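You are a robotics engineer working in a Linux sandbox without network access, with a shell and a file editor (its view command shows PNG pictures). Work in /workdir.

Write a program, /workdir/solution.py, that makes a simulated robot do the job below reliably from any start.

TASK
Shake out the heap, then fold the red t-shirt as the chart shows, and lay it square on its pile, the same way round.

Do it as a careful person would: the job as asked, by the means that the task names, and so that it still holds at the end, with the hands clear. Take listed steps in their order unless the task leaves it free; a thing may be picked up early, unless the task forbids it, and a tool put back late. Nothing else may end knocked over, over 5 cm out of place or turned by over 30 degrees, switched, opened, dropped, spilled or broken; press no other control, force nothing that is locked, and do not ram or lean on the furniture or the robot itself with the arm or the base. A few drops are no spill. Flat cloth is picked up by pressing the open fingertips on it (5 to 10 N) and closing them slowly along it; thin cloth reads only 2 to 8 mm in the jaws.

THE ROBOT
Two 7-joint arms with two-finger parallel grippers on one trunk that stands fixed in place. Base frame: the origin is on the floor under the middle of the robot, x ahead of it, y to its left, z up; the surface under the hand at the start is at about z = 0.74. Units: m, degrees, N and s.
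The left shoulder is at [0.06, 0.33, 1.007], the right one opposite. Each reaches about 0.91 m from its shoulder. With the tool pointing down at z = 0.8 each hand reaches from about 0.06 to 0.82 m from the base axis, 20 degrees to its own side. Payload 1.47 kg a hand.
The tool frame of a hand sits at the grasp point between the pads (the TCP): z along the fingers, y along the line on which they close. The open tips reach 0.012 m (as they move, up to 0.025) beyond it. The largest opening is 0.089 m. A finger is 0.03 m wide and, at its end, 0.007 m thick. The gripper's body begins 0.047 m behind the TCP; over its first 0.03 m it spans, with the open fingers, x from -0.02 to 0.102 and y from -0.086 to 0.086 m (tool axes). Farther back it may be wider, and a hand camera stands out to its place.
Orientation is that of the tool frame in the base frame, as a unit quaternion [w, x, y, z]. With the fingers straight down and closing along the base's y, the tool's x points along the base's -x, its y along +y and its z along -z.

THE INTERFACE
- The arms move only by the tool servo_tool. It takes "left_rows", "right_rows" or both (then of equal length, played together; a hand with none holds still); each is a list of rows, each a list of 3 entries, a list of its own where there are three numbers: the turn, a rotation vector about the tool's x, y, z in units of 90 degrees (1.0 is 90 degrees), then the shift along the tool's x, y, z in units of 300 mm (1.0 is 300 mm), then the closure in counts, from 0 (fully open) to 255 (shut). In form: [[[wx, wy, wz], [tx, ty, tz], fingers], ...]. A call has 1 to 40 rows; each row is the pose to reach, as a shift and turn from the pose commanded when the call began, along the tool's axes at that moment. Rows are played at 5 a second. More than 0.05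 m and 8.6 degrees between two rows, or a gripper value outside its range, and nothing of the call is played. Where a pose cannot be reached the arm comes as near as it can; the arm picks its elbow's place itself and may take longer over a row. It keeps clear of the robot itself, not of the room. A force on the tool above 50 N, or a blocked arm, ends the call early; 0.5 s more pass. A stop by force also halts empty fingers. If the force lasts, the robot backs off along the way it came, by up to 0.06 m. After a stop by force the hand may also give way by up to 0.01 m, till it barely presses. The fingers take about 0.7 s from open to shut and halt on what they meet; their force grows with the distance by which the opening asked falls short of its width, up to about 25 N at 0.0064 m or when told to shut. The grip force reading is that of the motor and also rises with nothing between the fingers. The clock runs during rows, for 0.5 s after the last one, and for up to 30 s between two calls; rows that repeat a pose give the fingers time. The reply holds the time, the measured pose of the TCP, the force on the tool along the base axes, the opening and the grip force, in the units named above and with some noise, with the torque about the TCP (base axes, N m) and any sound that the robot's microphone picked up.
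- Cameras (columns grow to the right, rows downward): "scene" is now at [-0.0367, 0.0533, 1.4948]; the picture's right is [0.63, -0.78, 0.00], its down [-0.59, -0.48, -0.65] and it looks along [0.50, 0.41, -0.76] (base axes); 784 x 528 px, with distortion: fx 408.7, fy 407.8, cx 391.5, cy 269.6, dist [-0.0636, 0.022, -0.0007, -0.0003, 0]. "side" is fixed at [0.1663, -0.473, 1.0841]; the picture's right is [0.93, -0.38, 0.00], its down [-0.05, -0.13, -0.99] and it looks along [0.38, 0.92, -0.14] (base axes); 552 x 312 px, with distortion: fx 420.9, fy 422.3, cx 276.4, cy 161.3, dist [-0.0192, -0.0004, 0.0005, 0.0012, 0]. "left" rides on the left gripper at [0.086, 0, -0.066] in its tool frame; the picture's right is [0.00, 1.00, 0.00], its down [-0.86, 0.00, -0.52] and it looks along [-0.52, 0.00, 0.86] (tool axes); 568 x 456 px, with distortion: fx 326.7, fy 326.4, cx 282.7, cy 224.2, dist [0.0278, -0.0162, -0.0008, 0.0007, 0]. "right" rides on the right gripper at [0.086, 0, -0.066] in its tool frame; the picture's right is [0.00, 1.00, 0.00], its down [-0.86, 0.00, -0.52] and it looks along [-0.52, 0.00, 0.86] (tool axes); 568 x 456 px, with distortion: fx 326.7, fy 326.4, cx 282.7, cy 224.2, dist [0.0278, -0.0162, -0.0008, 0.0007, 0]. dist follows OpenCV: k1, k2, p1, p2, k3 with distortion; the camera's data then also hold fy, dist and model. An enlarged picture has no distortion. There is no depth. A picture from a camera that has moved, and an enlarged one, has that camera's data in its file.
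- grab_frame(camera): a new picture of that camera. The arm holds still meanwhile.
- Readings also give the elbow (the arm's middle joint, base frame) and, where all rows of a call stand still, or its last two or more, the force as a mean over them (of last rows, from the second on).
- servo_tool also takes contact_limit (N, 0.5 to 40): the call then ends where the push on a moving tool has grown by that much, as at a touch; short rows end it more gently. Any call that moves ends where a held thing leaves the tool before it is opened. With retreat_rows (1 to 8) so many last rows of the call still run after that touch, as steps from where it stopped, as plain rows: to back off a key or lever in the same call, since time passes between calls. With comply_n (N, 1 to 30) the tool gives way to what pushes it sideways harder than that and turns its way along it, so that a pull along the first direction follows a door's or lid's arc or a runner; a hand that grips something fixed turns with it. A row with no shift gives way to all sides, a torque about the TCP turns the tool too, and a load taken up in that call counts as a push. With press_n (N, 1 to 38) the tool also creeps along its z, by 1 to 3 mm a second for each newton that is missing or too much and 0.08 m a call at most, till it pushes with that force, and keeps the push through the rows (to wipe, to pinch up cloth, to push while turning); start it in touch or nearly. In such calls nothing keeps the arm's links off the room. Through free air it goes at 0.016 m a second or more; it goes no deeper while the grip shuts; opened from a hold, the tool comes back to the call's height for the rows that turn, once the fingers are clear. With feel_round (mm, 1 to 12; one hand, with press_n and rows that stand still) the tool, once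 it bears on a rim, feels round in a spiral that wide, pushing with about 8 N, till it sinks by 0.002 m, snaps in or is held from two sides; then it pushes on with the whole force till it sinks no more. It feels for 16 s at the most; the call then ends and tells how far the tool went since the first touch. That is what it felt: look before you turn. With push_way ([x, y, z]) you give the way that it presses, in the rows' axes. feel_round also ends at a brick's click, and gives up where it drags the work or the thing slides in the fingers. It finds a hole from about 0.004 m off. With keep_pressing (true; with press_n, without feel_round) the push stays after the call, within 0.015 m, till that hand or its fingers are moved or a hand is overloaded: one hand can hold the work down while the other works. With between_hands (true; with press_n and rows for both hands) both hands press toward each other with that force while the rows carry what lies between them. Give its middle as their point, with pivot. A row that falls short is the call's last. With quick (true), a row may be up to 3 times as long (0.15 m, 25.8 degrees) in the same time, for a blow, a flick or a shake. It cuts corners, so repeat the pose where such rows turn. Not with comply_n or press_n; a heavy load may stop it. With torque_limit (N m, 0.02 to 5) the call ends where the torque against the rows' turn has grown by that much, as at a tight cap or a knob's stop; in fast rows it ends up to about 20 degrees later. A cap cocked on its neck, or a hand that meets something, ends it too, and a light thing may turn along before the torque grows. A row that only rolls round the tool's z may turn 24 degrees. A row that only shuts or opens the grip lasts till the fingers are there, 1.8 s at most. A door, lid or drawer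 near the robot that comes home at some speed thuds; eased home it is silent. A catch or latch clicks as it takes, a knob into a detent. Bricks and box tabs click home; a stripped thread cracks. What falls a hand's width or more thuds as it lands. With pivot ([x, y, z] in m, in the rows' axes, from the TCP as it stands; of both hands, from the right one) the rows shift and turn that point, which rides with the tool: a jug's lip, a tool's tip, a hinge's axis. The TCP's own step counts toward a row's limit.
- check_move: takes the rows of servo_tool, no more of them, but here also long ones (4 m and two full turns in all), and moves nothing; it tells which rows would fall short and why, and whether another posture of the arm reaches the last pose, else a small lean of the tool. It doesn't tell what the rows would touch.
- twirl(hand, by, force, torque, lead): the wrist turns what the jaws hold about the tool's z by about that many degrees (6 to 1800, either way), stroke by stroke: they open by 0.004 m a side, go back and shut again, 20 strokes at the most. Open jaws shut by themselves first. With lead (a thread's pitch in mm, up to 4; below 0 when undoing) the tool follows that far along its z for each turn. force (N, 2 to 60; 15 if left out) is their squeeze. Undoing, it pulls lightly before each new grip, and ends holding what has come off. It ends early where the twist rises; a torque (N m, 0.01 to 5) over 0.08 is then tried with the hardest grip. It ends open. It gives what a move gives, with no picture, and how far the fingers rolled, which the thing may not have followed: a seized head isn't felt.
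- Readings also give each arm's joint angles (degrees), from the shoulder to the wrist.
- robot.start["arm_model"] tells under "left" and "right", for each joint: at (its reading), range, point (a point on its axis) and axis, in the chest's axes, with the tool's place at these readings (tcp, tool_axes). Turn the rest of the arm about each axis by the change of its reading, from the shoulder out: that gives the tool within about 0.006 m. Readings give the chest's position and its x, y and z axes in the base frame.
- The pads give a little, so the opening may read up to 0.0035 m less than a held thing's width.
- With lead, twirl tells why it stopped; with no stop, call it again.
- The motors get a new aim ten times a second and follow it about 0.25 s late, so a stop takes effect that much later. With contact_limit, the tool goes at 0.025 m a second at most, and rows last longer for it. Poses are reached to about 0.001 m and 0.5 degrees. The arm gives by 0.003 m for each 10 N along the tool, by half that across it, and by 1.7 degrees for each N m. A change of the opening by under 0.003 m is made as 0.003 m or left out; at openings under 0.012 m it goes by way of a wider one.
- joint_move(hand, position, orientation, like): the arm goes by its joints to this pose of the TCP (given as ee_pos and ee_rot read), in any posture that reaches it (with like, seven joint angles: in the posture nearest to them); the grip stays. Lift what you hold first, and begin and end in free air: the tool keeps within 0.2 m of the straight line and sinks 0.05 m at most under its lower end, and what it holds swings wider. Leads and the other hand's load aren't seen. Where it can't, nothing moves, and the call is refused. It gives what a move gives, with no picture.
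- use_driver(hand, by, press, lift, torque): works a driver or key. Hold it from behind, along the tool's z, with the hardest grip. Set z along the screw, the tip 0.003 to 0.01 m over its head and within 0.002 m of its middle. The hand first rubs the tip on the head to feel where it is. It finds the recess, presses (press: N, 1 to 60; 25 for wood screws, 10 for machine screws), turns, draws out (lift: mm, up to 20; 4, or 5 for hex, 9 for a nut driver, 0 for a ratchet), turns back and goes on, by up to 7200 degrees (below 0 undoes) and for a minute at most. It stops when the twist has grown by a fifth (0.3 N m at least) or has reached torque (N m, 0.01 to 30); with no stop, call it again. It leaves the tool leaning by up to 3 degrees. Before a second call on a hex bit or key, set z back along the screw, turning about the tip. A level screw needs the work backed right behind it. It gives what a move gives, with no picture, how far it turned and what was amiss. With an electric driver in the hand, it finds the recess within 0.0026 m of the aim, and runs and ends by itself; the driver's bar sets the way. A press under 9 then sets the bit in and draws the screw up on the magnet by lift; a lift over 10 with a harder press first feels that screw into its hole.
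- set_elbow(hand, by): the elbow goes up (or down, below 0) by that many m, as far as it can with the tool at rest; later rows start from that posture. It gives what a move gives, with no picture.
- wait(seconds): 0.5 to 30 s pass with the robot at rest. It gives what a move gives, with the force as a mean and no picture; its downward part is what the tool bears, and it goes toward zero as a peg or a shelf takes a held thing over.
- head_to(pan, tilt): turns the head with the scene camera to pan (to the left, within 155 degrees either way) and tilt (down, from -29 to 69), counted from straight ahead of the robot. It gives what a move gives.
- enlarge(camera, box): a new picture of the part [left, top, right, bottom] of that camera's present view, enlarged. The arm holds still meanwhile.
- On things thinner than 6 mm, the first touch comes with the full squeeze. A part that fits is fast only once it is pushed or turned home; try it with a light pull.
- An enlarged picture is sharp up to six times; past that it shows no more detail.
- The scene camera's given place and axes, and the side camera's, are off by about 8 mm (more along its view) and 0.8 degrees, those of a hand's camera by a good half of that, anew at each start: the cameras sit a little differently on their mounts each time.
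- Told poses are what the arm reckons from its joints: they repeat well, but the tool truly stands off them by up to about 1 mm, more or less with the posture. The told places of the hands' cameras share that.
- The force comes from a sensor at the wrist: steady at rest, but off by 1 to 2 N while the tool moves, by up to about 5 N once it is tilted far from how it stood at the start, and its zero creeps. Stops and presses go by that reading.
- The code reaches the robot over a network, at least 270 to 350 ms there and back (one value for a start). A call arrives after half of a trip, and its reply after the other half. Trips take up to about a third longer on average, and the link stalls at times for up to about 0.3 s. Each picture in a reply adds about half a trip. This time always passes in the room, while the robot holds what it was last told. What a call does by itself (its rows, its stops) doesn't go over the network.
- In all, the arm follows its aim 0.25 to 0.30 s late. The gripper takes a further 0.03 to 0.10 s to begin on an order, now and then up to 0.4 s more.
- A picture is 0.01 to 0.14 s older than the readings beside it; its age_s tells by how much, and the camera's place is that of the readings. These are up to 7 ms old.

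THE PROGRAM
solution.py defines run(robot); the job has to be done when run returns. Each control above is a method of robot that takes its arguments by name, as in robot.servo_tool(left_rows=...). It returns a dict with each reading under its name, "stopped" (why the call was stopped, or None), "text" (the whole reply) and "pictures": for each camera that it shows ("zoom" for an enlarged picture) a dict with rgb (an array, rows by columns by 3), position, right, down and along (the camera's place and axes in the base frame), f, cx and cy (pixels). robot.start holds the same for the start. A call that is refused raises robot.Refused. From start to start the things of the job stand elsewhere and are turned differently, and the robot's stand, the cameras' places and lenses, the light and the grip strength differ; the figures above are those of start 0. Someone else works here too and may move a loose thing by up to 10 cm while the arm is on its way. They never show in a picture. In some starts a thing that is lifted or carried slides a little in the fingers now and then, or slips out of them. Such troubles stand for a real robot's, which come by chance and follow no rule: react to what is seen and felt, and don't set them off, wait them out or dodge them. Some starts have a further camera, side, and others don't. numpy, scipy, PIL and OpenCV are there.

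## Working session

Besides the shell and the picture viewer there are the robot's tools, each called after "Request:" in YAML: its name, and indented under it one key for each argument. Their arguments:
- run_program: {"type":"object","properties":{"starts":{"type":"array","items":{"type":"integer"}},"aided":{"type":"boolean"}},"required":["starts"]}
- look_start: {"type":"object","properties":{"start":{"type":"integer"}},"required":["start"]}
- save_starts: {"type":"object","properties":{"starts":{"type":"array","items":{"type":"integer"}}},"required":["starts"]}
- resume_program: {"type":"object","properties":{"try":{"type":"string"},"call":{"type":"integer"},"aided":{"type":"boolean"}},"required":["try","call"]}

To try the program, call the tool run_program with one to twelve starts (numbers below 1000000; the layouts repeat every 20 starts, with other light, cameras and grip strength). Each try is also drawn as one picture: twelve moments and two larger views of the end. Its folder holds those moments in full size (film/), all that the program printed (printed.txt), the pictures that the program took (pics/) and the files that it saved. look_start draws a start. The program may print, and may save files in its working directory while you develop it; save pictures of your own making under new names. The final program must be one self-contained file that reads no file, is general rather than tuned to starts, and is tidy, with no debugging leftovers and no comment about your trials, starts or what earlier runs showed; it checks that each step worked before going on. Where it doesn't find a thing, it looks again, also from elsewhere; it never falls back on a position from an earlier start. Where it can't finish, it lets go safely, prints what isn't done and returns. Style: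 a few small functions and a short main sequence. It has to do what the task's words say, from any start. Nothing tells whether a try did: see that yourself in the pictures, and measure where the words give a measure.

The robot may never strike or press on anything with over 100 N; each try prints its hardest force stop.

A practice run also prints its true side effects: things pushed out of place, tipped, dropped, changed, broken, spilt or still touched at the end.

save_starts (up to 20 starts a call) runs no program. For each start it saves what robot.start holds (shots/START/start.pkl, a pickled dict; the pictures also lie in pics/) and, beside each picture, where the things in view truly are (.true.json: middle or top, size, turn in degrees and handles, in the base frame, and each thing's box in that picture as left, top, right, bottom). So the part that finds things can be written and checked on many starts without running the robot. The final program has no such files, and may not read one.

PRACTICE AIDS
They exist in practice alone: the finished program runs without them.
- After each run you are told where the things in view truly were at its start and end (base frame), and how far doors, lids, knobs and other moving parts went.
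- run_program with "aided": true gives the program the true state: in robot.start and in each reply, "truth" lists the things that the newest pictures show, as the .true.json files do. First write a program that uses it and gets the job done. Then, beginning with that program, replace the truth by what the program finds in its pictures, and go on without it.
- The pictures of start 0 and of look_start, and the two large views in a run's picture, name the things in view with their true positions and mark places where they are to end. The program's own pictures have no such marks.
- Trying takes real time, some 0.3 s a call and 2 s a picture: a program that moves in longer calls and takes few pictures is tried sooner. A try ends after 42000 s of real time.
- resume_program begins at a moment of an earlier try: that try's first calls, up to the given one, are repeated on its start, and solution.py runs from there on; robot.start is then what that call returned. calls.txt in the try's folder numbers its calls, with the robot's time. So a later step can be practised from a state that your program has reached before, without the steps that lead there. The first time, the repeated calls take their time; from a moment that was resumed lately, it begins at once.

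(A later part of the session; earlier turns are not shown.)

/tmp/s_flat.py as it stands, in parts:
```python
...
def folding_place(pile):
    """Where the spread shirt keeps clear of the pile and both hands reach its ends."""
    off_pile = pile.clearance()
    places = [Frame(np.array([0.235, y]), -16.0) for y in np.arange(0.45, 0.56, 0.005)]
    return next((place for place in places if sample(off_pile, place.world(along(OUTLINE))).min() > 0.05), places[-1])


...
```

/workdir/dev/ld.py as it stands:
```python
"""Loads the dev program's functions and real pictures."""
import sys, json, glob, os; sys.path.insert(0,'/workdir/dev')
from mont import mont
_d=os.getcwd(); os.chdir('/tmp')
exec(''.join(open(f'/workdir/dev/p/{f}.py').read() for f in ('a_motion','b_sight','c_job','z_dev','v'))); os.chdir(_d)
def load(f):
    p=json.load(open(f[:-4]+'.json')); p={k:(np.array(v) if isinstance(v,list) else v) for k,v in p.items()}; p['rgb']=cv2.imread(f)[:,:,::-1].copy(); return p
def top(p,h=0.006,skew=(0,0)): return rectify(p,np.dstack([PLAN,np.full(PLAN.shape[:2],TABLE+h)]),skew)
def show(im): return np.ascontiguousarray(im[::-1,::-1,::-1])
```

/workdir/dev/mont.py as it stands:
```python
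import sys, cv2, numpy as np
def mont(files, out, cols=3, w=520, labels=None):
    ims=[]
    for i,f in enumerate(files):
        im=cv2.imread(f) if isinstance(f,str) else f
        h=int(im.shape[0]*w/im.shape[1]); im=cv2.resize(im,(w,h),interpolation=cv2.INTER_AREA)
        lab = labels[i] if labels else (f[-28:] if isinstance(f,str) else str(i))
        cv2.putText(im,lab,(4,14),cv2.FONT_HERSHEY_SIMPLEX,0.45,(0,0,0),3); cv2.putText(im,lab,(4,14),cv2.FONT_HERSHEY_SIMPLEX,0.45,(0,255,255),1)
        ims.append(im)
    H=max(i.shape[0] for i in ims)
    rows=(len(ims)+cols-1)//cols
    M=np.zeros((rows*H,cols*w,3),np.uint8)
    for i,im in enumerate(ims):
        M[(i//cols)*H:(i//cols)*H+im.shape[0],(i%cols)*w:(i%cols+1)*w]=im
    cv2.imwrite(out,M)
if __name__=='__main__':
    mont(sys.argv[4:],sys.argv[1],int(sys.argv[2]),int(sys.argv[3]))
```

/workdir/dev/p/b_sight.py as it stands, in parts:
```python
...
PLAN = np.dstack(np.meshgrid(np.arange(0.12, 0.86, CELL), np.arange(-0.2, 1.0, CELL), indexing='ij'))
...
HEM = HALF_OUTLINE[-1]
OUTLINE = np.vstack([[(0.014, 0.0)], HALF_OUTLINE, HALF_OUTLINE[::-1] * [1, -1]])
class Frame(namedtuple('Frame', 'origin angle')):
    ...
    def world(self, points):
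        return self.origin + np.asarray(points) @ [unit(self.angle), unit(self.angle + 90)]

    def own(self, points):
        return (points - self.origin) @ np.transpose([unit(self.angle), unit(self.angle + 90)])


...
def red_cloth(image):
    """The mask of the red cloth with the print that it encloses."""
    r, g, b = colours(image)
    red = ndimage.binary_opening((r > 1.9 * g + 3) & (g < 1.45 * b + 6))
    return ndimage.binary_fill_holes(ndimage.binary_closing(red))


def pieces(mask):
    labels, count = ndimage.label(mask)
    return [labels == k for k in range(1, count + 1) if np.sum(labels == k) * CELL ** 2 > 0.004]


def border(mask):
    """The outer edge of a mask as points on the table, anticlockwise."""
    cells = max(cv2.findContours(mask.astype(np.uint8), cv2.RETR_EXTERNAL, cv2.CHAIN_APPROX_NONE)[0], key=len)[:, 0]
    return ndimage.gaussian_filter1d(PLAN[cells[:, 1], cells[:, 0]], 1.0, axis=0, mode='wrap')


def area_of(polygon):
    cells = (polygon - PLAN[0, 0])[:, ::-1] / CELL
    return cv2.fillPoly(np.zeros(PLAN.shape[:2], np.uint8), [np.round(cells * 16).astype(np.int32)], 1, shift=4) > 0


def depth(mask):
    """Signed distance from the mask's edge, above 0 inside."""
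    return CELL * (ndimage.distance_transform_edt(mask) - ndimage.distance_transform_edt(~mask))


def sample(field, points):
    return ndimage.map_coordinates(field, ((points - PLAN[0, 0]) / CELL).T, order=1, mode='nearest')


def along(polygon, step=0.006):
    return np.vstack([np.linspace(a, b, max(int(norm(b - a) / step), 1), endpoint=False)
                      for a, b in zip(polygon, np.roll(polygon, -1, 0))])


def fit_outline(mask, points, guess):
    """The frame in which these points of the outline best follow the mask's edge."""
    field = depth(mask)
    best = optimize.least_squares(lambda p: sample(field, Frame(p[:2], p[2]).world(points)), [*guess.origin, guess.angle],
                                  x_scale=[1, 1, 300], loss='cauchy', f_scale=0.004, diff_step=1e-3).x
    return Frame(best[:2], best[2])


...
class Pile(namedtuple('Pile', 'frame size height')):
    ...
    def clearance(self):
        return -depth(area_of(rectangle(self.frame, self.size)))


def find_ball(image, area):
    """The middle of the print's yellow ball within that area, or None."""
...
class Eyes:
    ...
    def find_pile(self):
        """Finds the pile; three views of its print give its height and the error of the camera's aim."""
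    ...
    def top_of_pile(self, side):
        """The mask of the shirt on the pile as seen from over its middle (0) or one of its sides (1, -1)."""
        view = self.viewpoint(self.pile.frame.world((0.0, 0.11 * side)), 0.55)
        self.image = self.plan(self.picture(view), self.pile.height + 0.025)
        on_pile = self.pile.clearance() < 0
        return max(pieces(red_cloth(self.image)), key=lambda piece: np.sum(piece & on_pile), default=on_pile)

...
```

View /workdir/dev/m1.png

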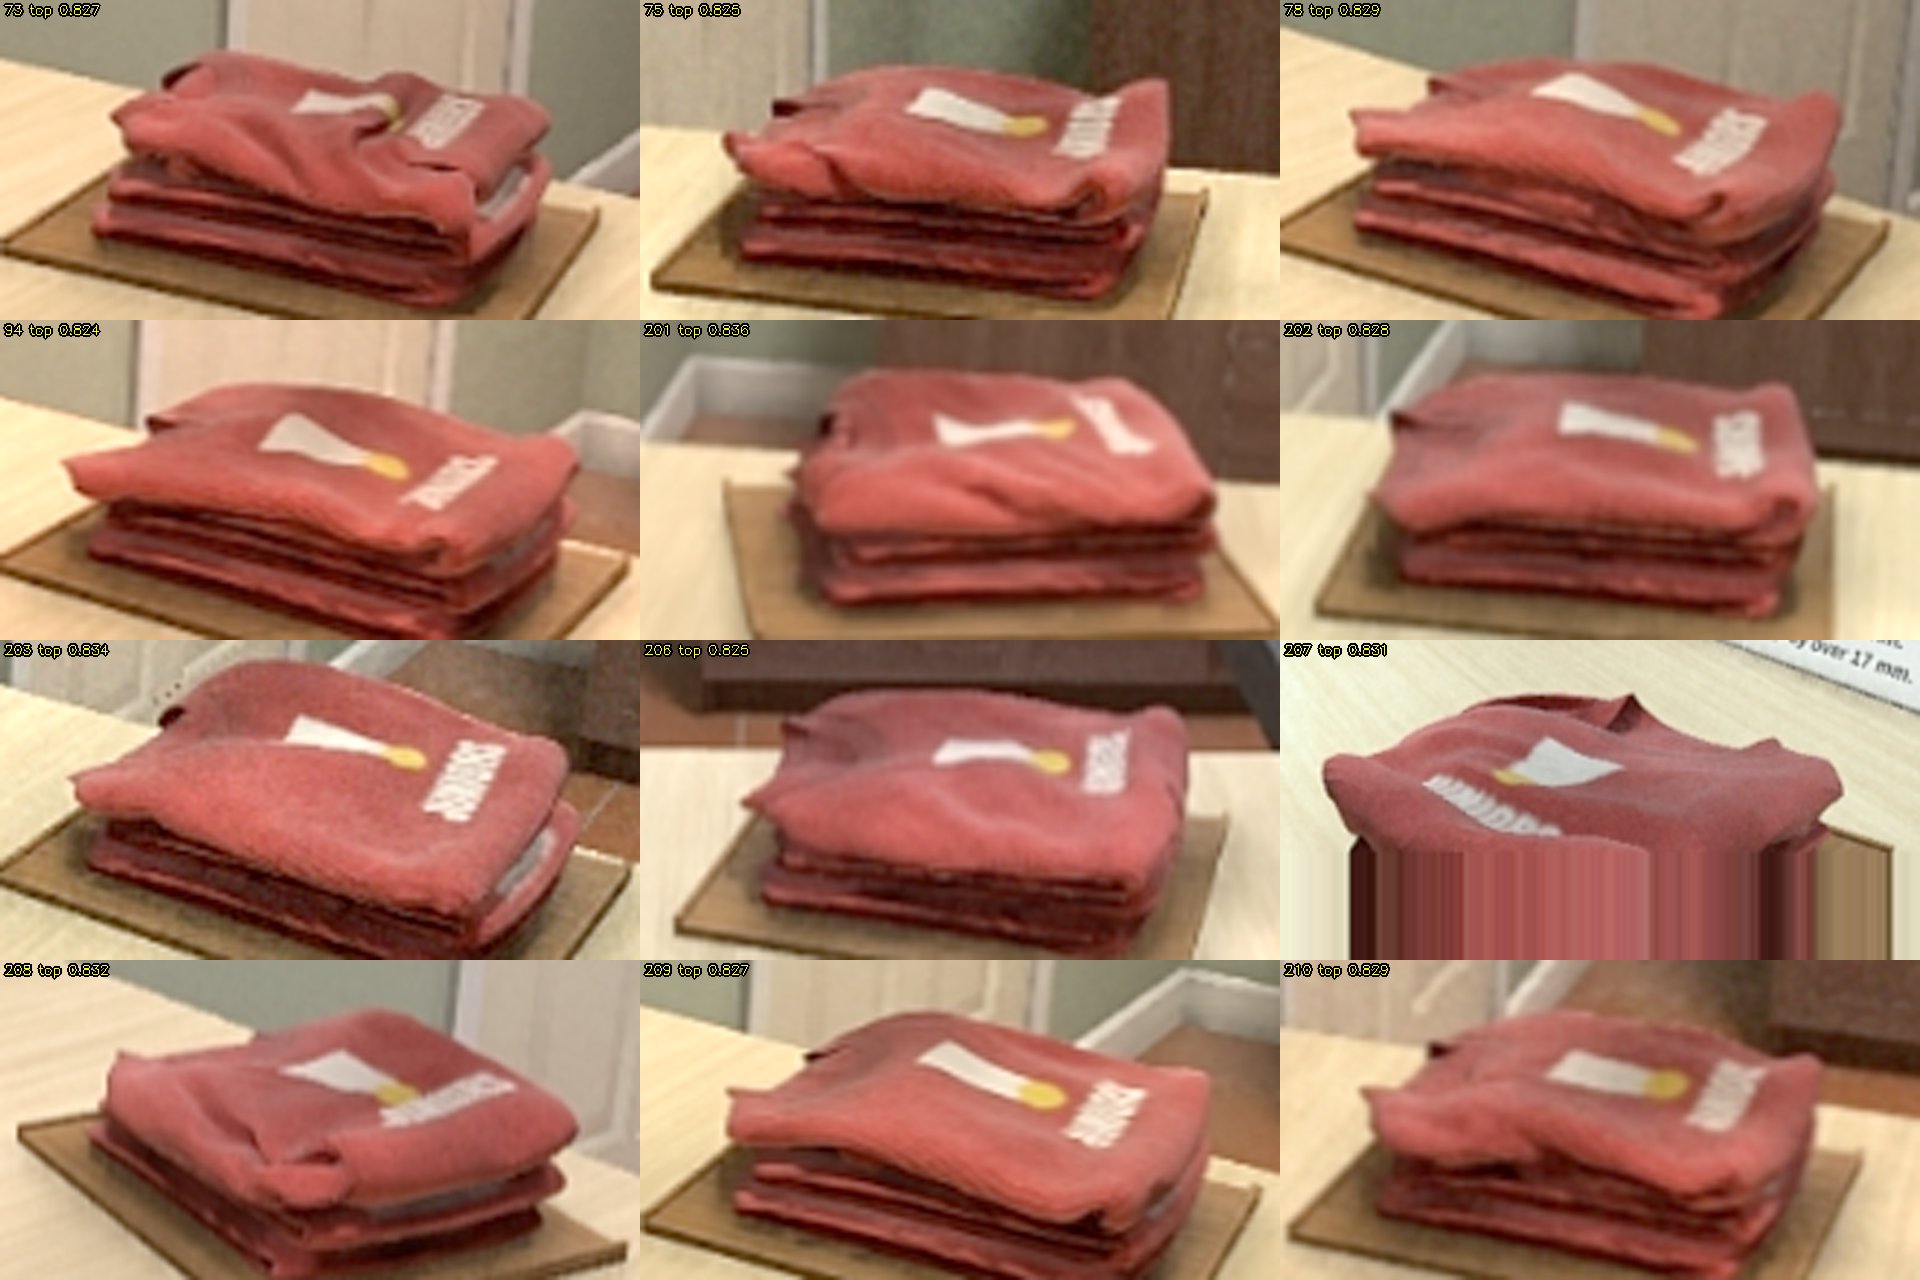

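```bash
cd /workdir; cat > dev/rp2.py <<'EOF'
"""rp2.py run: replays the pile finding, flatness and side checks on a try's pictures (needs no log)."""
import sys; sys.path.insert(0,'/workdir/dev')
from ld import *
class E(Eyes):
    def __init__(s,fs): s.skew,s.pile,s.image,s.fs=(0.0,0.0),None,None,list(fs)
    def picture(s,view): return load(s.fs.pop(0))
flat={200:50,201:52,202:50,203:77,204:88,205:49,206:77,207:50,208:85,209:49,210:82,211:49}
for d in sorted(glob.glob(f'runs/{sys.argv[1]}_start*'),key=lambda d:int(d.split('start')[1])):
    s=int(d.split('start')[1]); fs=sorted(glob.glob(d+'/pics/*_left.png')); e=E(fs[-7:-4]); 
    try: e.find_pile()
    except Exception as x: print(s,'no pile',x); continue
    msg=''
    if sys.argv[1]=='019':
        m=max(pieces(red_cloth(top(load(f'{d}/pics/{flat[s]:03d}_left.png'),0.005,e.skew))&(e.pile.clearance()>0.03)),key=np.sum); o=along(OUTLINE); F=fit_outline(m,o,folding_place(e.pile))
        msg=f"lack {-sample(depth(m),F.world(o[np.abs(o[:,1])<=HEM[1]])).min():.3f} cover {m[area_of(F.world(OUTLINE))].mean():.3f}"
    e.fs=fs[-3:]; m=e.top_of_pile(0); P=e.pile; ed=np.percentile(P.frame.own(PLAN[m]),[0.3,99.7],axis=0); ball=find_ball(e.image,m); r=[]
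    for side in (1,-1):
        up,out=(P.frame.own(border(e.top_of_pile(side)))*[1,side]).T; out=out[(np.abs(up)<0.09)&(out>0)]; out=out[out>0.05]
        r.append(f"max {out.max()*1000:.0f} med {np.median(out)*1000:.0f} q25 {np.percentile(out,25)*1000:.0f}")
    print(s,msg,'h',round(P.height*1000),'size',(P.size*1000).round(),'edges',(ed.T.ravel()*1000).round(),'ball',None if ball is None else (P.frame.own(ball)*1000).round(),'| L',r[0],'| R',r[1])
EOF
python3 dev/rp2.py 019; python3 dev/rp2.py 022; python3 dev/rp2.py 018
```

```text
200 lack 0.005 cover 0.969 h 40 size [219. 181.] edges [-109.  115.  -91.   93.] ball [-42.  13.] | L max 96 med 93 q25 92 | R max 98 med 95 q25 93
201 lack 0.008 cover 0.980 h 41 size [216. 177.] edges [-102.  119.  -90.   90.] ball [-31.   2.] | L max 94 med 92 q25 91 | R max 97 med 93 q25 91
202 lack 0.004 cover 0.945 h 44 size [218. 180.] edges [-106.  117.  -91.   95.] ball [-35.   7.] | L max 98 med 95 q25 94 | R max 97 med 93 q25 89
203 lack 0.007 cover 0.987 h 29 size [221. 180.] edges [-104.  118. -104.   92.] ball [-33.   2.] | L max 94 med 92 q25 90 | R max 106 med 97 q25 92
204 lack 0.002 cover 0.948 h 47 size [220. 182.] edges [-113.  118.  -88.  102.] ball [-38.  -3.] | L max 108 med 100 q25 94 | R max 93 med 91 q25 89
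205 lack 0.006 cover 0.948 h 40 size [221. 183.] edges [-109.  120.  -93.   94.] ball [-35.  -2.] | L max 96 med 93 q25 92 | R max 101 med 95 q25 93
206 lack 0.009 cover 0.978 h 43 size [215. 178.] edges [-108.  113. -108.   95.] ball [-41.   7.] | L max 99 med 97 q25 97 | R max 115 med 102 q25 101
207 lack 0.004 cover 0.992 h 55 size [218. 178.] edges [-115.  119. -108.  100.] ball [-36.  15.] | L max 104 med 101 q25 98 | R max 118 med 110 q25 97
208 lack 0.006 cover 0.975 h 37 size [218. 181.] edges [-107.  120. -104.   92.] ball [-34.   0.] | L max 96 med 93 q25 93 | R max 110 med 100 q25 95
209 lack 0.004 cover 0.991 h 47 size [219. 181.] edges [-113.  124.  -97.   95.] ball [-31.   2.] | L max 98 med 94 q25 94 | R max 104 med 93 q25 90
210 lack 0.015 cover 0.962 h 41 size [221. 183.] edges [-113.  117.  -97.  101.] ball [-40.   2.] | L max 106 med 93 q25 92 | R max 102 med 93 q25 91
211 lack 0.010 cover 0.987 h 37 size [218. 181.] edges [-102.  121.  -95.   95.] ball [-29.  13.] | L max 98 med 94 q25 93 | R max 103 med 96 q25 91
73  h 41 size [221. 182.] edges [-104.  106.  -95.   95.] ball [-40.  -3.] | L max 99 med 93 q25 93 | R max 101 med 99 q25 98
75  h 47 size [220. 178.] edges [-110.  118.  -97.   95.] ball [-39.  -5.] | L max 97 med 95 q25 93 | R max 99 med 95 q25 94
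78  h 48 size [218. 179.] edges [-111.  117.  -93.   88.] ball [-38.   3.] | L max 93 med 92 q25 91 | R max 99 med 97 q25 94
94  h 42 size [217. 180.] edges [-108.  120.  -91.   93.] ball [-37.  15.] | L max 97 med 93 q25 92 | R max 96 med 90 q25 89
201  h 41 size [217. 178.] edges [-107.  100.  -93.   94.] ball [-36.   6.] | L max 99 med 92 q25 92 | R max 99 med 89 q25 88
202  h 46 size [218. 179.] edges [-111.  117.  -86.   94.] ball [-42.  11.] | L max 97 med 94 q25 92 | R max 94 med 91 q25 89
203  h 31 size [219. 180.] edges [-102.  118.  -92.   96.] ball [-32. -11.] | L max 99 med 98 q25 96 | R max 102 med 92 q25 91
206  h 41 size [216. 179.] edges [-109.  117.  -96.   96.] ball [-40.  -6.] | L max 99 med 97 q25 94 | R max 101 med 95 q25 94
207  h 56 size [217. 178.] edges [-126.  110.  -98.  103.] ball [-49.  17.] | L max 108 med 101 q25 97 | R max 104 med 100 q25 98
208  h 39 size [218. 180.] edges [-112.  117.  -96.   96.] ball [-40. -23.] | L max 101 med 99 q25 95 | R max 103 med 97 q25 89
209  h 45 size [219. 182.] edges [-108.  122.  -99.   92.] ball [-33. -14.] | L max 95 med 93 q25 92 | R max 105 med 99 q25 97
210  h 42 size [220. 183.] edges [-108.  124. -102.   96.] ball [-34. -11.] | L max 100 med 93 q25 92 | R max 107 med 99 q25 92
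1000  h 45 size [216. 180.] edges [-108.  112.  -90.   98.] ball [-43.  17.] | L max 106 med 97 q25 93 | R max 99 med 94 q25 93
1001 no pile pop from empty list
1002  h 36 size [218. 181.] edges [-110.  120.  -93.   98.] ball [-33.   4.] | L max 102 med 98 q25 96 | R max 100 med 95 q25 94
1005  h 40 size [220. 181.] edges [-124.  124.  -99.   91.] ball [-28.  -5.] | L max 97 med 93 q25 92 | R max 106 med 102 q25 98
1007  h 41 size [219. 180.] edges [-111.  116. -101.   98.] ball [-39.  17.] | L max 102 med 98 q25 95 | R max 108 med 105 q25 98
1009 no pile pop from empty list
1011  h 36 size [221. 182.] edges [-115.  120.  -97.   97.] ball [-35.   6.] | L max 99 med 96 q25 95 | R max 103 med 93 q25 88
1014  h 44 size [221. 182.] edges [-123.  127.  -94.   93.] ball [-33.  -6.] | L max 97 med 95 q25 93 | R max 99 med 96 q25 92
1016  h 40 size [220. 182.] edges [-129.  127.  -98.  100.] ball [-23.  11.] | L max 108 med 97 q25 93 | R max 104 med 93 q25 92
1018  h 44 size [220. 181.] edges [-109.  123.  -98.  102.] ball [-35.  10.] | L max 106 med 99 q25 97 | R max 104 med 98 q25 91
1020  h 36 size [218. 180.] edges [-104.  120.  -92.   93.] ball [-31.   3.] | L max 96 med 93 q25 92 | R max 95 med 94 q25 93
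1027  h 38 size [220. 181.] edges [-108.  120.  -98.   95.] ball [-33.   1.] | L max 98 med 95 q25 95 | R max 101 med 98 q25 91
```

```bash
cd /workdir; ls dev dev/old dev/p; diff solution.py dev/old/final1.py && echo same; wc -l dev/p/*.py; cat dev/p/c_job.py
```

```text
dev:
al.py
cf.py
ck.py
cloth.py
cw.py
e1.py
e2.py
e3.py
e4.py
en.py
fin.py
geo.py
grid.py
hc.py
hc2.py
hc3.py
heap0.npy
heap1.npy
heap100.npy
heap101.npy
heap102.npy
heap200.npy
heap201.npy
hems.pkl
hf.py
hf2.py
hm.py
jit.py
kin.py
ld.py
lg.sh
lib.py
m1.png
m2.png
mk.sh
mock.py
mock0.py
mont.py
mv.py
near.py
near2.py
near3.py
nk.py
nk2.py
old
ov.py
p
pin.py
pl.py
pr.py
rp.py
rp2.py
sc.py
sd.py
seq.py
seq2.py
seq3.py
seq4.py
sg.py
sl.py
sm.sh
so.py
so2.py
sq.py
st.py
t.py
t_face.py
t_face2.py
t_face3.py
t_rec.py
t_step.py
tr.py
tv.py
vis.py

dev/old:
final1.py
p1
p10
p2
p3
p3b
p4
p4b
p5
p6
p7
p8
p9

dev/p:
a_motion.py
b_sight.py
c_job.py
v.py
x.py
z_dev.py
same
  177 dev/p/a_motion.py
  264 dev/p/b_sight.py
  549 dev/p/c_job.py
   55 dev/p/v.py
   62 dev/p/x.py
   33 dev/p/z_dev.py
 1140 total


# ---------------------------------------------------------------- handling cloth

# A point on the cloth's edge, and the bearing from there into the cloth.
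Spot = namedtuple('Spot', 'xy inward')
# The fingers' opening, how far in the inner one lands, the cloth's thickness there, and the lean toward the cloth.
Pinch = namedtuple('Pinch', 'gap depth thick tilt')
END_PINCH = Pinch(0.035, 0.036, 0.004, 0)
EDGE_PINCH = Pinch(0.03, 0.02, 0.002, 8)
STRIP_PINCH = Pinch(0.036, 0.024, 0.003, 10)
PACKET_PINCH = Pinch(0.045, 0.035, 0.006, 12)
# Paths (x, y, height) along which one hand draws the hanging shirt out on the table.
TRAIL = {'left': ((0.38, 0.75, 0.56), (0.38, 0.75, 0.48), (0.42, 0.55, 0.25), (0.46, 0.32, 0.03)),
         'right': ((0.42, 0.38, 0.5), (0.42, 0.44, 0.42), (0.44, 0.42, 0.25), (0.52, 0.3, 0.03))}
ASIDE = {'left': above('left', 0.3, 0.72, 0.35, GRIP_GAP[-1]), 'right': PARKED}


def heading_for(hand, spot, turn):
    """A wrist heading that closes the fingers across the edge, or level if the hand must lean to get there."""
    natural = radial(hand, spot.xy)
    crosswise = wrap(spot.inward + 90 - natural + turn / 2, 180) - turn / 2
    lean = abs(lean_needed(hand, np.r_[spot.xy, TABLE]))
    limit = np.degrees(np.arcsin(0.06 / np.sin(np.radians(lean)))) if lean > 3.5 else 180
    return natural + np.clip(crosswise, -limit, limit)


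def crowded(spots):
    """Whether the left arm, stretched out to its spot, would be in the right hand's way."""
    reach = [norm(spot.xy - SHOULDER['left'][:2]) for spot in spots.values()]
    return len(reach) == 2 and reach[1] < 0.19 + 0.8 * (reach[0] - 0.55)


class Hold:
    """Cloth pinched by one hand or both; line is the bearing from right hand to left, to_line the one it will get."""

    def __init__(self, arms, spots, pinch, to_line=None):
        self.arms, self.hands = arms, list(spots)
        self.width, self.line = self.span([spot.xy for spot in spots.values()])
        turn = 0.0 if to_line is None else wrap(to_line - self.line)
        self.heading = {hand: heading_for(hand, spot, turn) for hand, spot in spots.items()}
        self.splay = 13.0 * (0 < self.width < 0.22)
        if crowded(spots):
            log('  crowded')  # DEV
            self.take({'left': spots['left']}, pinch)
            arms.move({'left': self.one('left', np.array([0.42, max(spots['left'].xy[1], spots['right'].xy[1] + 0.22)]), 0.15)})
            spots = {'right': spots['right']}
        self.take(spots, pinch)
        self.width, self.line = self.span([arms.at[hand].tip[:2] for hand in self.hands])
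        self.check()

    @staticmethod
    def span(points):
        return norm(points[0] - points[-1]), bearing(points[0] - points[-1])

    def one(self, hand, xy, height, turn=0.0, lean=(0.0, 0.0), gap=0.0):
        lean = np.asarray(lean) - SIGN[hand] * self.splay * unit(self.line + turn)
        return pose(hand, xy, height, self.heading[hand] + turn, gap, bearing(lean), norm(lean))

    def both(self, middle, height, line):
        """A leg that brings the middle of the held edge there."""
        return {hand: self.one(hand, middle + SIGN[hand] * self.width / 2 * unit(line), height, wrap(line - self.line))
                for hand in self.hands}

    def middle(self):
        return np.mean([self.arms.at[hand].tip[:2] for hand in self.hands], 0)

    def take(self, spots, pinch):
        """Pinches the spots; a hand that comes up empty tries again farther in."""
        self.press_and_shut(spots, pinch)
        missed = {hand: spot for hand, spot in spots.items() if not self.arms.holds(hand)}
        if missed:
            log('MISSED', list(missed), pinch)  # DEV
            self.press_and_shut(missed, pinch._replace(gap=pinch.gap + 0.01, depth=pinch.depth + 0.012))

    def press_and_shut(self, spots, pinch):
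        """Presses the open fingertips on the edge and slides the outer finger up to the inner one."""
        def over(height):
            return {hand: self.one(hand, spot.xy + (pinch.depth - pinch.gap / 2) * unit(spot.inward), pinch.thick + height, 0,
                                   pinch.tilt * unit(spot.inward), pinch.gap) for hand, spot in spots.items()}

        self.arms.move({**over(0.13), 'speed': 0.5}, over(0.04), {**over(0.014), 'rows': 2}, {'rows': 1})
        self.arms.resync(spots)
        pressed, shut = self.arms.feel_down(over(0.0)), {}
        for hand, p in pressed.items():
            closing = p.rot.apply([0, 1, 0])
            shut[hand] = shifted(p, closing * (closing[:2] @ unit(spots[hand].inward)) * pinch.gap / 2, 0.0)
        self.arms.move(pressed, {**shut, 'rows': 3})

    def check(self):
        if not all(self.arms.holds(hand) for hand in self.hands):
            raise Setback('the cloth is not in the fingers')

    def carry(self, *legs, speed=0.22):
        legs = test_slip(self, legs, speed)  # DEV
        self.arms.move(*legs, speed=speed)
        self.check()


def let_go(arms, hands=HANDS, gap=0.03, sweep=(0.0, 0.0)):
    """Opens the fingers, sweeps the held edge out flat, and rises."""
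    def opened(hand, by, back):
        tip, rot = arms.at[hand][:2]
        tip = tip + by + rot.apply([0, 0, -back]) + [0, 0, gap / 2 * abs(rot.as_matrix()[2, 1])]
        return Pose(tip, clear_of_left_arm(tip, rot) if hand == 'right' else rot, gap)

    def leg(by, back=0.0, **pace):
        return {**{hand: opened(hand, by, back) for hand in hands}, **pace}

    up = max(0.03, TABLE + 0.1 - min(arms.at[hand].tip[2] for hand in hands))
    arms.move(leg(np.zeros(3), rows=2), {'rows': 1}, leg(np.r_[sweep, 0], speed=0.08), leg(np.r_[sweep, 0.01], 0.035), leg(np.r_[sweep, up], 0.035))


def trail_out(arms, hand):
    """Lifts the held cloth clear with one hand, shakes it and draws it out along the table."""
    tip = arms.at[hand].tip
    high, low, *rest = [{hand: above(hand, *point)} for point in TRAIL[hand]]
    arms.move({hand: above(hand, *tip[:2], max(0.3, tip[2] - TABLE))}, high, *[{**low, 'speed': 0.7}, {**high, 'speed': 0.7}] * 3,
              {'rows': 2}, low, *rest, speed=0.3)
    let_go(arms, [hand], gap=0.05)


def put_down(arms):
    """Lets go safely; cloth that still hangs from a hand is first laid on the table."""
    for blocked in range(3):
        try:
            arms.resync(HANDS)
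            if blocked:
                arms.move({'right': shifted(arms.at['right'], [0.05, -0.05, 0.01])}, speed=0.1)
            for hand in reversed(HANDS):
                if arms.at[hand].tip[2] < TABLE + 0.1:
                    let_go(arms, [hand], gap=0.05)
            carrier = next(filter(arms.holds, HANDS), None)
            if carrier:
                other = HANDS[carrier == 'left']
                arms.move({other: shifted(arms.at[other], 0, 0.06), 'rows': 2}, {'rows': 2}, {other: ASIDE[other]}, speed=0.35)
                trail_out(arms, carrier)
            return
        except (Setback, arms.robot.Refused):
            log('put_down failed')  # DEV
            continue


def attempt(step, arms, *args):
    """Runs a step and tells whether it came to its end; if not, the cloth is put down."""
    try:
        step(arms, *args)
        return True
    except (Setback, arms.robot.Refused):
        log('SETBACK', step.__name__, str(__import__('sys').exc_info()[1])[:200])  # DEV
        put_down(arms)
        return False


# ---------------------------------------------------------------- shaking out and spreading

SHAKING_PLACE = np.array([0.42, 0.4])
# Where the right hand starts to lay down the shirt held by its ends, and which way.
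CUFF_TRACK = Frame(np.array([0.27, 0.283]), -12.0)
# Two corners of an opened shirt lie at least this far apart if they are cuffs, or a cuff and the hem's far end.
LONG_ENOUGH = 0.36
# Seconds after which spreading is given up.
PATIENCE = 1400


def assign(spots):
    """Gives two spots to the hands: to the left one that which lies farther to the left and ahead."""
    return dict(zip(HANDS, sorted(spots, key=lambda spot: -spot.xy @ unit(65))))


def end_spots(mask, ends):
    return [Spot(end, bearing(PLAN[mask & (norm(PLAN - end) < 0.04)].mean(0) - end)) for end in ends]


def hem_spots(hem):
    frame = Frame(hem[0], bearing(hem[1] - hem[0]))
    return [Spot(frame.world((s, 0.002)), frame.angle + 90) for s in (0.02, norm(hem[1] - hem[0]) - 0.02)]


def within_reach(spots, pile):
    """Whether the hands get to these spots clear of each other, of the pile and of the table's ends."""
    places = np.array([spot.xy for spot in spots.values()])
    reach = norm(places - [SHOULDER[hand][:2] for hand in spots])
    if len(places) == 2 and (norm(places[1] - SHOULDER['left'][:2]) < 0.2 or norm(places[0] - places[1]) < 0.13):
        return False
    return (0.22 < reach.min() and reach.max() < 0.85 and 0.2 < places[:, 0].min() and places[:, 0].max() < 0.73
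            and sample(pile.clearance(), places).min() > 0.055)


def lift_and_shake(arms, spots, pinch, line, height, widest):
    """Lifts the cloth clear, draws it out between the hands and shakes it."""
    hold = Hold(arms, spots, pinch, line)
    hold.carry(hold.both(hold.middle(), 0.12, hold.line),
               hold.both((hold.middle() + SHAKING_PLACE) / 2, 0.3, hold.line + wrap(line - hold.line) / 3),
               hold.both(SHAKING_PLACE, height, line), speed=0.33)
    hold.splay = 0.0
    while hold.width < widest:
        step = np.clip((widest - hold.width) / 2.5, 0.014, 0.07)
        hold.width = min(widest, hold.width + step)
        hold.carry(hold.both(SHAKING_PLACE, height, line))
        log('  pull', round(hold.width, 3), ((arms.force('right') - arms.force('left'))[:2] @ unit(line)).round(1))  # DEV
        if (arms.force('right') - arms.force('left'))[:2] @ unit(line) > 2.6:
            hold.width -= 0.8 * step
            break
    high, low = hold.both(SHAKING_PLACE, height, line), hold.both(SHAKING_PLACE + 0.02 * unit(line - 90), height - 0.08, line)
    hold.carry(high, *[low, high] * 3, {'rows': 2}, speed=0.7)
    return hold


def shake_by_ends(arms, eyes, spots):
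    """Shakes the shirt by two ends and lays it away from the robot, so that the part that hung lowest lies open."""
    line = CUFF_TRACK.angle + 90
    hold = lift_and_shake(arms, spots, END_PINCH, line, 0.46, 0.45)
    path = ((0.0, 0.0, 0.36), (0.0, 0.0, 0.3), (0.17, 0.03, 0.14), (0.27, 0.07, 0.03))
    hold.carry(*[hold.both(CUFF_TRACK.world((s, left + hold.width / 2)), height, line) for s, left, height in path], speed=0.3)
    let_go(arms, gap=0.05)


def turn_round(arms, eyes, cuffs):
    """Lays the cuffs down past each other, takes each with the other hand and shakes again: the other face comes up."""
    hold = Hold(arms, cuffs, END_PINCH)
    hold.carry(hold.both(hold.middle(), 0.12, hold.line),
               {'left': above('left', 0.54, 0.6, 0.42), 'right': above('right', 0.42, 0.28, 0.42)},
               {'left': above('left', 0.6, 0.53, 0.4), 'right': above('right', 0.34, 0.38, 0.3, lean=35)},
               {'left': above('left', 0.6, 0.48, 0.2), 'right': above('right', 0.32, 0.45, 0.012, lean=35)}, speed=0.3)
    let_go(arms, ['right'], gap=0.05)
    arms.move({'right': PARKED, 'speed': 0.5}, {'left': above('left', 0.6, 0.36, 0.1)}, {'left': above('left', 0.6, 0.28, 0.012)})
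    let_go(arms, ['left'], gap=0.05)
    mask = eyes.shirt()
    edge = border(mask)
    spots = dict(zip(HANDS, end_spots(mask, [edge[np.argmin(norm(edge - beyond))] for beyond in ((0.27, 0.48), (0.63, 0.23))])))
    log('  turned', spots)  # DEV
    if not within_reach(spots, eyes.pile):
        raise Setback('the cuffs are out of reach')
    shake_by_ends(arms, eyes, spots)


def folding_place(pile):
    """Where the spread shirt keeps clear of the pile and both hands reach its ends."""
    off_pile = pile.clearance()
    places = [Frame(np.array([0.235, y]), -16.0) for y in np.arange(0.45, 0.56, 0.005)]
    return next((place for place in places if sample(off_pile, place.world(along(OUTLINE))).min() > 0.05), places[-1])


def lay_by_hem(arms, eyes, spots):
    """Shakes the shirt by its hem, lets the collar touch down and lays it away from the robot."""
    place = folding_place(eyes.pile)
    hold = lift_and_shake(arms, spots, EDGE_PINCH, place.angle + 90, 0.52, 0.275)
    high, *rest = [hold.both(place.world((s, 0)), height, place.angle + 90)
                   for s, height in ((-0.01, 0.46), (-0.01, 0.4), (0.2, 0.19), (0.35, 0.045), (HEM[0] - EDGE_PINCH.depth, 0.0065))]
    hold.carry(high, {'rows': 2}, *rest, speed=0.25)
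    let_go(arms, sweep=0.035 * unit(place.angle))


def trail(arms, eyes, spots):
    """Shakes the shirt by one end and draws it out where both hands reach it."""
    Hold(arms, spots, END_PINCH)
    trail_out(arms, 'left')


def hem_steps(eyes, mask, last):
    """If the hem and both sleeves lie open: laying by the hem where that ends face down, else turning round."""
    edge = border(mask)
    hem = find_hem(edge)
    if hem is None:
        return []
    spots, cuffs = hem_spots(hem), find_cuffs(edge, hem)
    log('  cuffs apart', norm(cuffs[0] - cuffs[1]).round(3))  # DEV
    if norm(cuffs[0] - cuffs[1]) < LONG_ENOUGH:
        return []
    hem_is_near = assign(spots)['left'] is spots[0]
    if last is turn_round or hem_is_near == eyes.face_up(mask, hem):
        return [(lay_by_hem, assign(spots))]
    return [(turn_round, assign(end_spots(mask, cuffs)))]


def choose_step(eyes, mask, last, stuck):
    """The best step within reach toward a flat, face-down shirt, and the spots to hold for it.

    Shaken each time by the corner that hung lowest and the one farthest from it, a shirt soon hangs by its cuffs.
    """
    edge, shaken = border(mask), last in (shake_by_ends, turn_round)
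    options = hem_steps(eyes, mask, last) if shaken or (last is lay_by_hem and not stuck) else []
    ends = find_ends(edge, CUFF_TRACK.angle + 180 if shaken else None)
    if not stuck and (not shaken or norm(ends[0] - ends[1]) > LONG_ENOUGH):
        options.append((shake_by_ends, assign(end_spots(mask, ends))))
    outermost = edge[np.argsort(-norm(edge - edge.mean(0)))][::8]
    options += [(trail, {'left': spot}) for spot in end_spots(mask, [ends[0], *outermost])]
    for step, spots in options:
        if within_reach(spots, eyes.pile):
            return step, spots
    raise Setback('the shirt is out of reach')


def flat_frame(eyes, mask, slack):
    """The shirt's frame if it lies spread out, face down, at the folding place; else None."""
    outline, place = along(OUTLINE), folding_place(eyes.pile)
    frame = fit_outline(mask, outline, place)
    lacking = -sample(depth(mask), frame.world(outline[np.abs(outline[:, 1]) <= HEM[1]])).min()
    cover = mask[area_of(frame.world(OUTLINE))].mean()
    log('place', place, 'frame', frame, 'lack body', lacking.round(3), 'sleeves', -sample(depth(mask), frame.world(outline)).min().round(3), 'cover', cover.round(3))  # DEV
    flat = lacking < slack and cover > 0.9 and norm(frame.origin - place.origin) < 0.05
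    return frame if flat and not eyes.face_up(mask, frame.world([HEM * [1, -1], HEM])) else None


def spread(arms, eyes, tangled):
    """Shakes the shirt out till it lies flat and face down; gives its frame and mask."""
    last, stalls, lays = None, 2 * tangled, 0
    if V.get('flat') and not tangled: last = shake_by_ends  # DEV
    while arms.state['time'] < PATIENCE:
        mask = eyes.shirt()
        frame = flat_frame(eyes, mask, 0.02 + 0.005 * lays) if last is lay_by_hem else None
        if frame:
            return frame, mask
        if arms.state['time'] > V['limit'] - 130: raise SystemError('dev time limit')  # DEV
        step, spots = choose_step(eyes, mask, last, stalls >= 2)
        log('STEP', step.__name__ + str(int(arms.state['time'])), {hand: (spot.xy, round(spot.inward)) for hand, spot in spots.items()})  # DEV
        stalls = 0 if step is trail else stalls + (step is last) * (2 if step is lay_by_hem else 0.5)
        lays += step is lay_by_hem
        last = step if attempt(step, arms, eyes, spots) else None
        stalls += last is None
    raise Setback('the shirt does not lie flat')


# ---------------------------------------------------------------- folding

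# How far from the middle the sides are folded, at the chest and at the hem.
SIDE_LINE, HEM_LINE = 0.086, 0.071
STRIP = np.array([HEM[0], FOLDED[1]])
# How far from its shoulder the right hand can pinch with its wrist still well above the pile.
FARTHEST = 0.871


def fold_over(hold, goal, rise, height, sweep, line):
    """Carries the held edge in an arc to the goal and lets go."""
    start = hold.middle()
    hold.carry(*[hold.both(start + (goal - start) * (1 - np.cos(t)) / 2, 0.003 + (height - 0.003) * t / np.pi + rise * np.sin(t),
                           hold.line + wrap(line - hold.line) * t / np.pi) for t in np.linspace(0, np.pi, 7)[1:]], speed=0.2)
    let_go(hold.arms, hold.hands, sweep=sweep)


def fold_in(arms, pile, frame, edge, goal, height):
    """Pinches the shirt's side, clear of the pile, and folds that point of its edge over to the goal (both in the frame's terms)."""
    side = np.sign(edge[1])
    spot = Spot(frame.world(edge), frame.angle - 90 * side)
    pinch = EDGE_PINCH._replace(depth=EDGE_PINCH.depth + np.clip(0.063 - sample(pile.clearance(), spot.xy[None])[0], 0, 0.02))
    hold = Hold(arms, {'left': spot}, pinch)
    goal = frame.world(np.add(goal, [0, side * pinch.depth]))
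    log('fold_in', edge, frame.own(goal)); log('  depth', pinch.depth)  # DEV
    fold_over(hold, goal, 0.01 + norm(goal - hold.middle()) / 4, height, (pinch.depth + 0.003) * unit(spot.inward), hold.line)


def chest_width(mask, frame, side):
    """How far the cloth reaches to that side of the middle at the height of the sleeves."""
    return np.median([abs(edge_from(mask, frame, (s, 0.0), 90 * side)[1]) for s in np.arange(0.08, 0.19, 0.02)])


def next_flap(mask, frame, side, line):
    """The cuff, or after it the hem's corner, if it still lies out on that side, with its goal and the height there."""
    width = chest_width(mask, frame, side)
    if width > line + 0.04:
        cuff = edge_from(mask, frame, (0.118, 0.0), 90 * side)
        return cuff, (cuff[0], 2 * side * line - cuff[1]), 0.011 - 0.002 * side
    own = frame.own(border(mask))
    corner = edge_from(mask, frame, (own[np.argmax(own @ [1, side]), 0] - 0.017, 0.0), 90 * side)
    if abs(corner[1]) > SIDE_LINE:
        hem = edge_from(mask, frame, (0.3, 0.0), 0)[0]
        return corner, (hem - 0.017, 2 * side * HEM_LINE - corner[1]), 0.009
    return None


def widths(mask, frame):  # DEV
    own = frame.own(PLAN[mask])  # DEV
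    for k in (1, -1): log('   widths', k, [round(1000 * float((own[np.abs(own[:, 0] - s) < 0.003, 1] * k).max(initial=0))) for s in np.arange(0.03, 0.43, 0.03)], 'ends', own[:, 0].min().round(3), own[:, 0].max().round(3))  # DEV


def fold_sides(arms, eyes, frame, mask):
    """Folds each side in with its sleeve; the second fold makes up for half of what the first is off."""
    line = SIDE_LINE
    for side in (1, -1):
        log('STEP side', side, frame, 'line', line)  # DEV
        outline = frame.own(border(mask))[::3]
        for _ in range(4):
            flap = next_flap(mask, frame, side, line)
            if flap is None:
                break
            attempt(fold_in, arms, eyes.pile, frame, *flap)
            mask = eyes.shirt()
            frame = fit_outline(mask, outline[outline[:, 1] * side < 0.05], frame)
            widths(mask, frame)  # DEV
        line += np.clip((SIDE_LINE + 0.001 - chest_width(mask, frame, side)) / 2, -0.004, 0.004)
    return frame.angle, mask


def folded_frame(mask, angle, size):
    """The shirt's middle frame if it is folded to about that size with nothing sticking out, else None."""
    frame, found = square_up(mask, angle)
    out = (np.abs(frame.own(PLAN[mask])) - found / 2).max(0)
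    log('folded', frame, 'size', found, 'out', out, 'fill', (mask.sum() * CELL ** 2 / np.prod(found)).round(3))  # DEV
    return frame if np.abs(found - size).max() < 0.025 and out.max() < 0.02 else None


def far_corners(mask, frame):
    """Spots on the folded shirt's far edge, near both its corners."""
    own = frame.own(PLAN[mask])
    right, left = np.percentile(own[own[:, 0] > own[:, 0].max() - 0.07, 1], [1, 99])
    return {hand: Spot(frame.world(edge_from(mask, frame, (0.0, out), 0)), frame.angle + 180)
            for hand, out in zip(HANDS, (left - 0.022, right + 0.022))}


def draw_nearer(arms, frame, mask, by):
    """Draws the hem a little toward the right hand, whose arm would else have to lie on the pile."""
    hem, way = frame.own(PLAN[mask])[:, 0].max(), unit(frame.angle - 90)
    hold = Hold(arms, {'left': Spot(frame.world(edge_from(mask, frame, (hem - 0.03, 0.0), -90)), frame.angle + 90)}, EDGE_PINCH)
    hold.carry(hold.both(hold.middle() + by * way, 0.007, hold.line), speed=0.08)
    let_go(arms, hold.hands, sweep=(EDGE_PINCH.depth + 0.003) * way)


def hem_to_collar(arms, frame, mask):
    collar = frame.own(PLAN[mask])[:, 0].min()
    hold = Hold(arms, far_corners(mask, frame), STRIP_PINCH)
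    goal = frame.world((collar + 0.036 + STRIP_PINCH.depth, frame.own(hold.middle())[1]))
    hold.splay = 22.0
    fold_over(hold, goal, 0.14, 0.018, -0.02 * unit(frame.angle), 2 * frame.angle + 180 - hold.line)


def fold_hem(arms, eyes, angle, mask):
    """Folds the hem up to the collar, again if the shirt still lies as it did; gives the way it lies."""
    for _ in range(5):
        frame = folded_frame(mask, angle, STRIP)
        if frame is None:
            raise Setback('the sides are not folded in neatly')
        angle, reach = frame.angle, norm(far_corners(mask, frame)['right'].xy - SHOULDER['right'][:2])
        log('STEP hem fold', reach.round(3)); widths(mask, Frame(frame.world((-0.212, 0)), angle))  # DEV
        if reach > FARTHEST:
            attempt(draw_nearer, arms, frame, mask, min(reach - FARTHEST + 0.02, 0.04))
        elif attempt(hem_to_collar, arms, frame, mask):
            return angle
        mask = eyes.shirt()
        if folded_frame(mask, angle, FOLDED):
            return angle
    raise Setback('the hem is not folded up')


# ---------------------------------------------------------------- laying on the pile

def turn_onto_pile(arms, pile, frame, mask):
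    """Lifts the packet by its fold, lets the collar touch down at the pile's far edge and lays it toward the robot."""
    collar = frame.own(PLAN[mask])[:, 0].min()
    hold = Hold(arms, far_corners(mask, frame), PACKET_PINCH)
    start, inward = hold.middle(), -unit(frame.angle)
    held = frame.own(start)
    hang, line = held[0] - collar, pile.frame.angle + 180 - hold.line + frame.angle
    track = Frame(pile.frame.world((-held[0], held[1])), line - 90)
    log('packet held', held, 'hang', hang, 'track', track)  # DEV

    def leg(s, height):
        return hold.both(track.world((s, 0.0)), pile.height + height, line)

    hold.carry(hold.both(start + 0.015 * inward, 0.07, hold.line), hold.both(start + 0.08 * inward, 0.19, hold.line),
               hold.both(start + 0.1 * inward, 0.31, hold.line), leg(hang + 0.01, hang + 0.055), {'rows': 2})
    hold.carry(leg(hang + 0.01, hang + 0.005), leg(0.58 * hang, 0.78 * hang), leg(0.2 * hang, 0.38 * hang), leg(0.0, 0.035), speed=0.16)
    arms.feel_down(leg(0.0, 0.03))
    let_go(arms, gap=0.04, sweep=-0.035 * unit(track.angle))


def lay_on_pile(arms, eyes, angle):
    """Turns the packet over onto the pile, again if it still lies folded on the table."""
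    for _ in range(3):
        log('STEP packet')  # DEV
        eyes.find_pile()
        mask = eyes.shirt((0.36, 0.42), 0.5, 0.012)
        frame = folded_frame(mask, angle, FOLDED)
        if frame is None:
            raise Setback('the shirt is not folded neatly')
        log('STEP turn')  # DEV
        if attempt(turn_onto_pile, arms, eyes.pile, frame, mask) or eyes.loose_shirt() is None:
            return
    raise Setback('the shirt is not on its pile')


def stands_out(eyes, side):
    """How far anything stands out of that side of the shirt on the pile."""
    up, out = (eyes.pile.frame.own(border(eyes.top_of_pile(side))) * [1, side]).T
    out = out[(np.abs(up) < 0.09) & (out > 0)]
    log('  side', side, 'max', out.max().round(3), 'median', np.median(out).round(3))  # DEV
    return out.max() - max(np.median(out), eyes.pile.size[1] / 2)


def lies_square(eyes):
    """Whether a neat shirt lies on top of the pile, print up, the same way round and true to its edges."""
    log('STEP end')  # DEV
    pile, mask = eyes.pile, eyes.top_of_pile(0)
    edges = np.percentile(pile.frame.own(PLAN[mask]), [0.3, 99.7], axis=0)
    ball = find_ball(eyes.image, mask)
    log('on pile', 'edges', edges.ravel(), 'ball', ball is not None and pile.frame.own(ball))  # DEV
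    for camera in ('scene', 'side'): peek(eyes.arms, camera)  # DEV
    if V['take_off']: V['take_off'] -= 1; return False  # DEV
    return (ball is not None and pile.frame.own(ball)[0] < 0 and np.abs(np.abs(edges) - pile.size / 2).max() < 0.023
            and max(stands_out(eyes, 1), stands_out(eyes, -1)) < 0.015)


def take_off_pile(arms, eyes):
    """Lifts a badly laid shirt back onto the table."""
    log('STEP take_off')  # DEV
    Hold(arms, {'left': Spot(eyes.pile.frame.origin, 90.0)}, Pinch(0.05, 0.025, eyes.pile.height + 0.025, 0))
    trail_out(arms, 'left')
    eyes.find_pile()


# ---------------------------------------------------------------- the job

def get_ready(arms, eyes):
    arms.jump('right', PARKED)
    arms.jump('left', eyes.viewpoint(np.array([0.4, 0.2]), 0.62))
    arms.robot.head_to(pan=20, tilt=48)  # DEV
    eyes.find_pile()
    V.update(variant(layout(0))); log('VARIANT', layout(0), V)  # DEV


def run(robot):
    arms = Arms(robot)
    eyes = Eyes(arms)
    laid = False
    for again in range(3):
        try:
            if eyes.pile is None:
                get_ready(arms, eyes)
            if again and arms.state['time'] > V['limit'] - 200: return  # DEV
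            if laid and eyes.loose_shirt() is None:
                take_off_pile(arms, eyes)
            laid = False
            if V.get('tangle'): tangle(arms, eyes); again = 1  # DEV
            frame, mask = spread(arms, eyes, tangled=again > 0)
            angle, mask = fold_sides(arms, eyes, frame, mask)
            angle = fold_hem(arms, eyes, angle, mask)
            lay_on_pile(arms, eyes, angle)
            laid = True
            if lies_square(eyes):
                return
            trouble = 'it is not neat and square'
        except SystemError: return  # DEV
        except (Setback, robot.Refused) as why:
            trouble = why
            log('SETBACK', why)  # DEV
            put_down(arms)
        if arms.state['time'] > PATIENCE / 2:
            break
    print('Not done: the shirt does not lie folded on its pile;', trouble)
```

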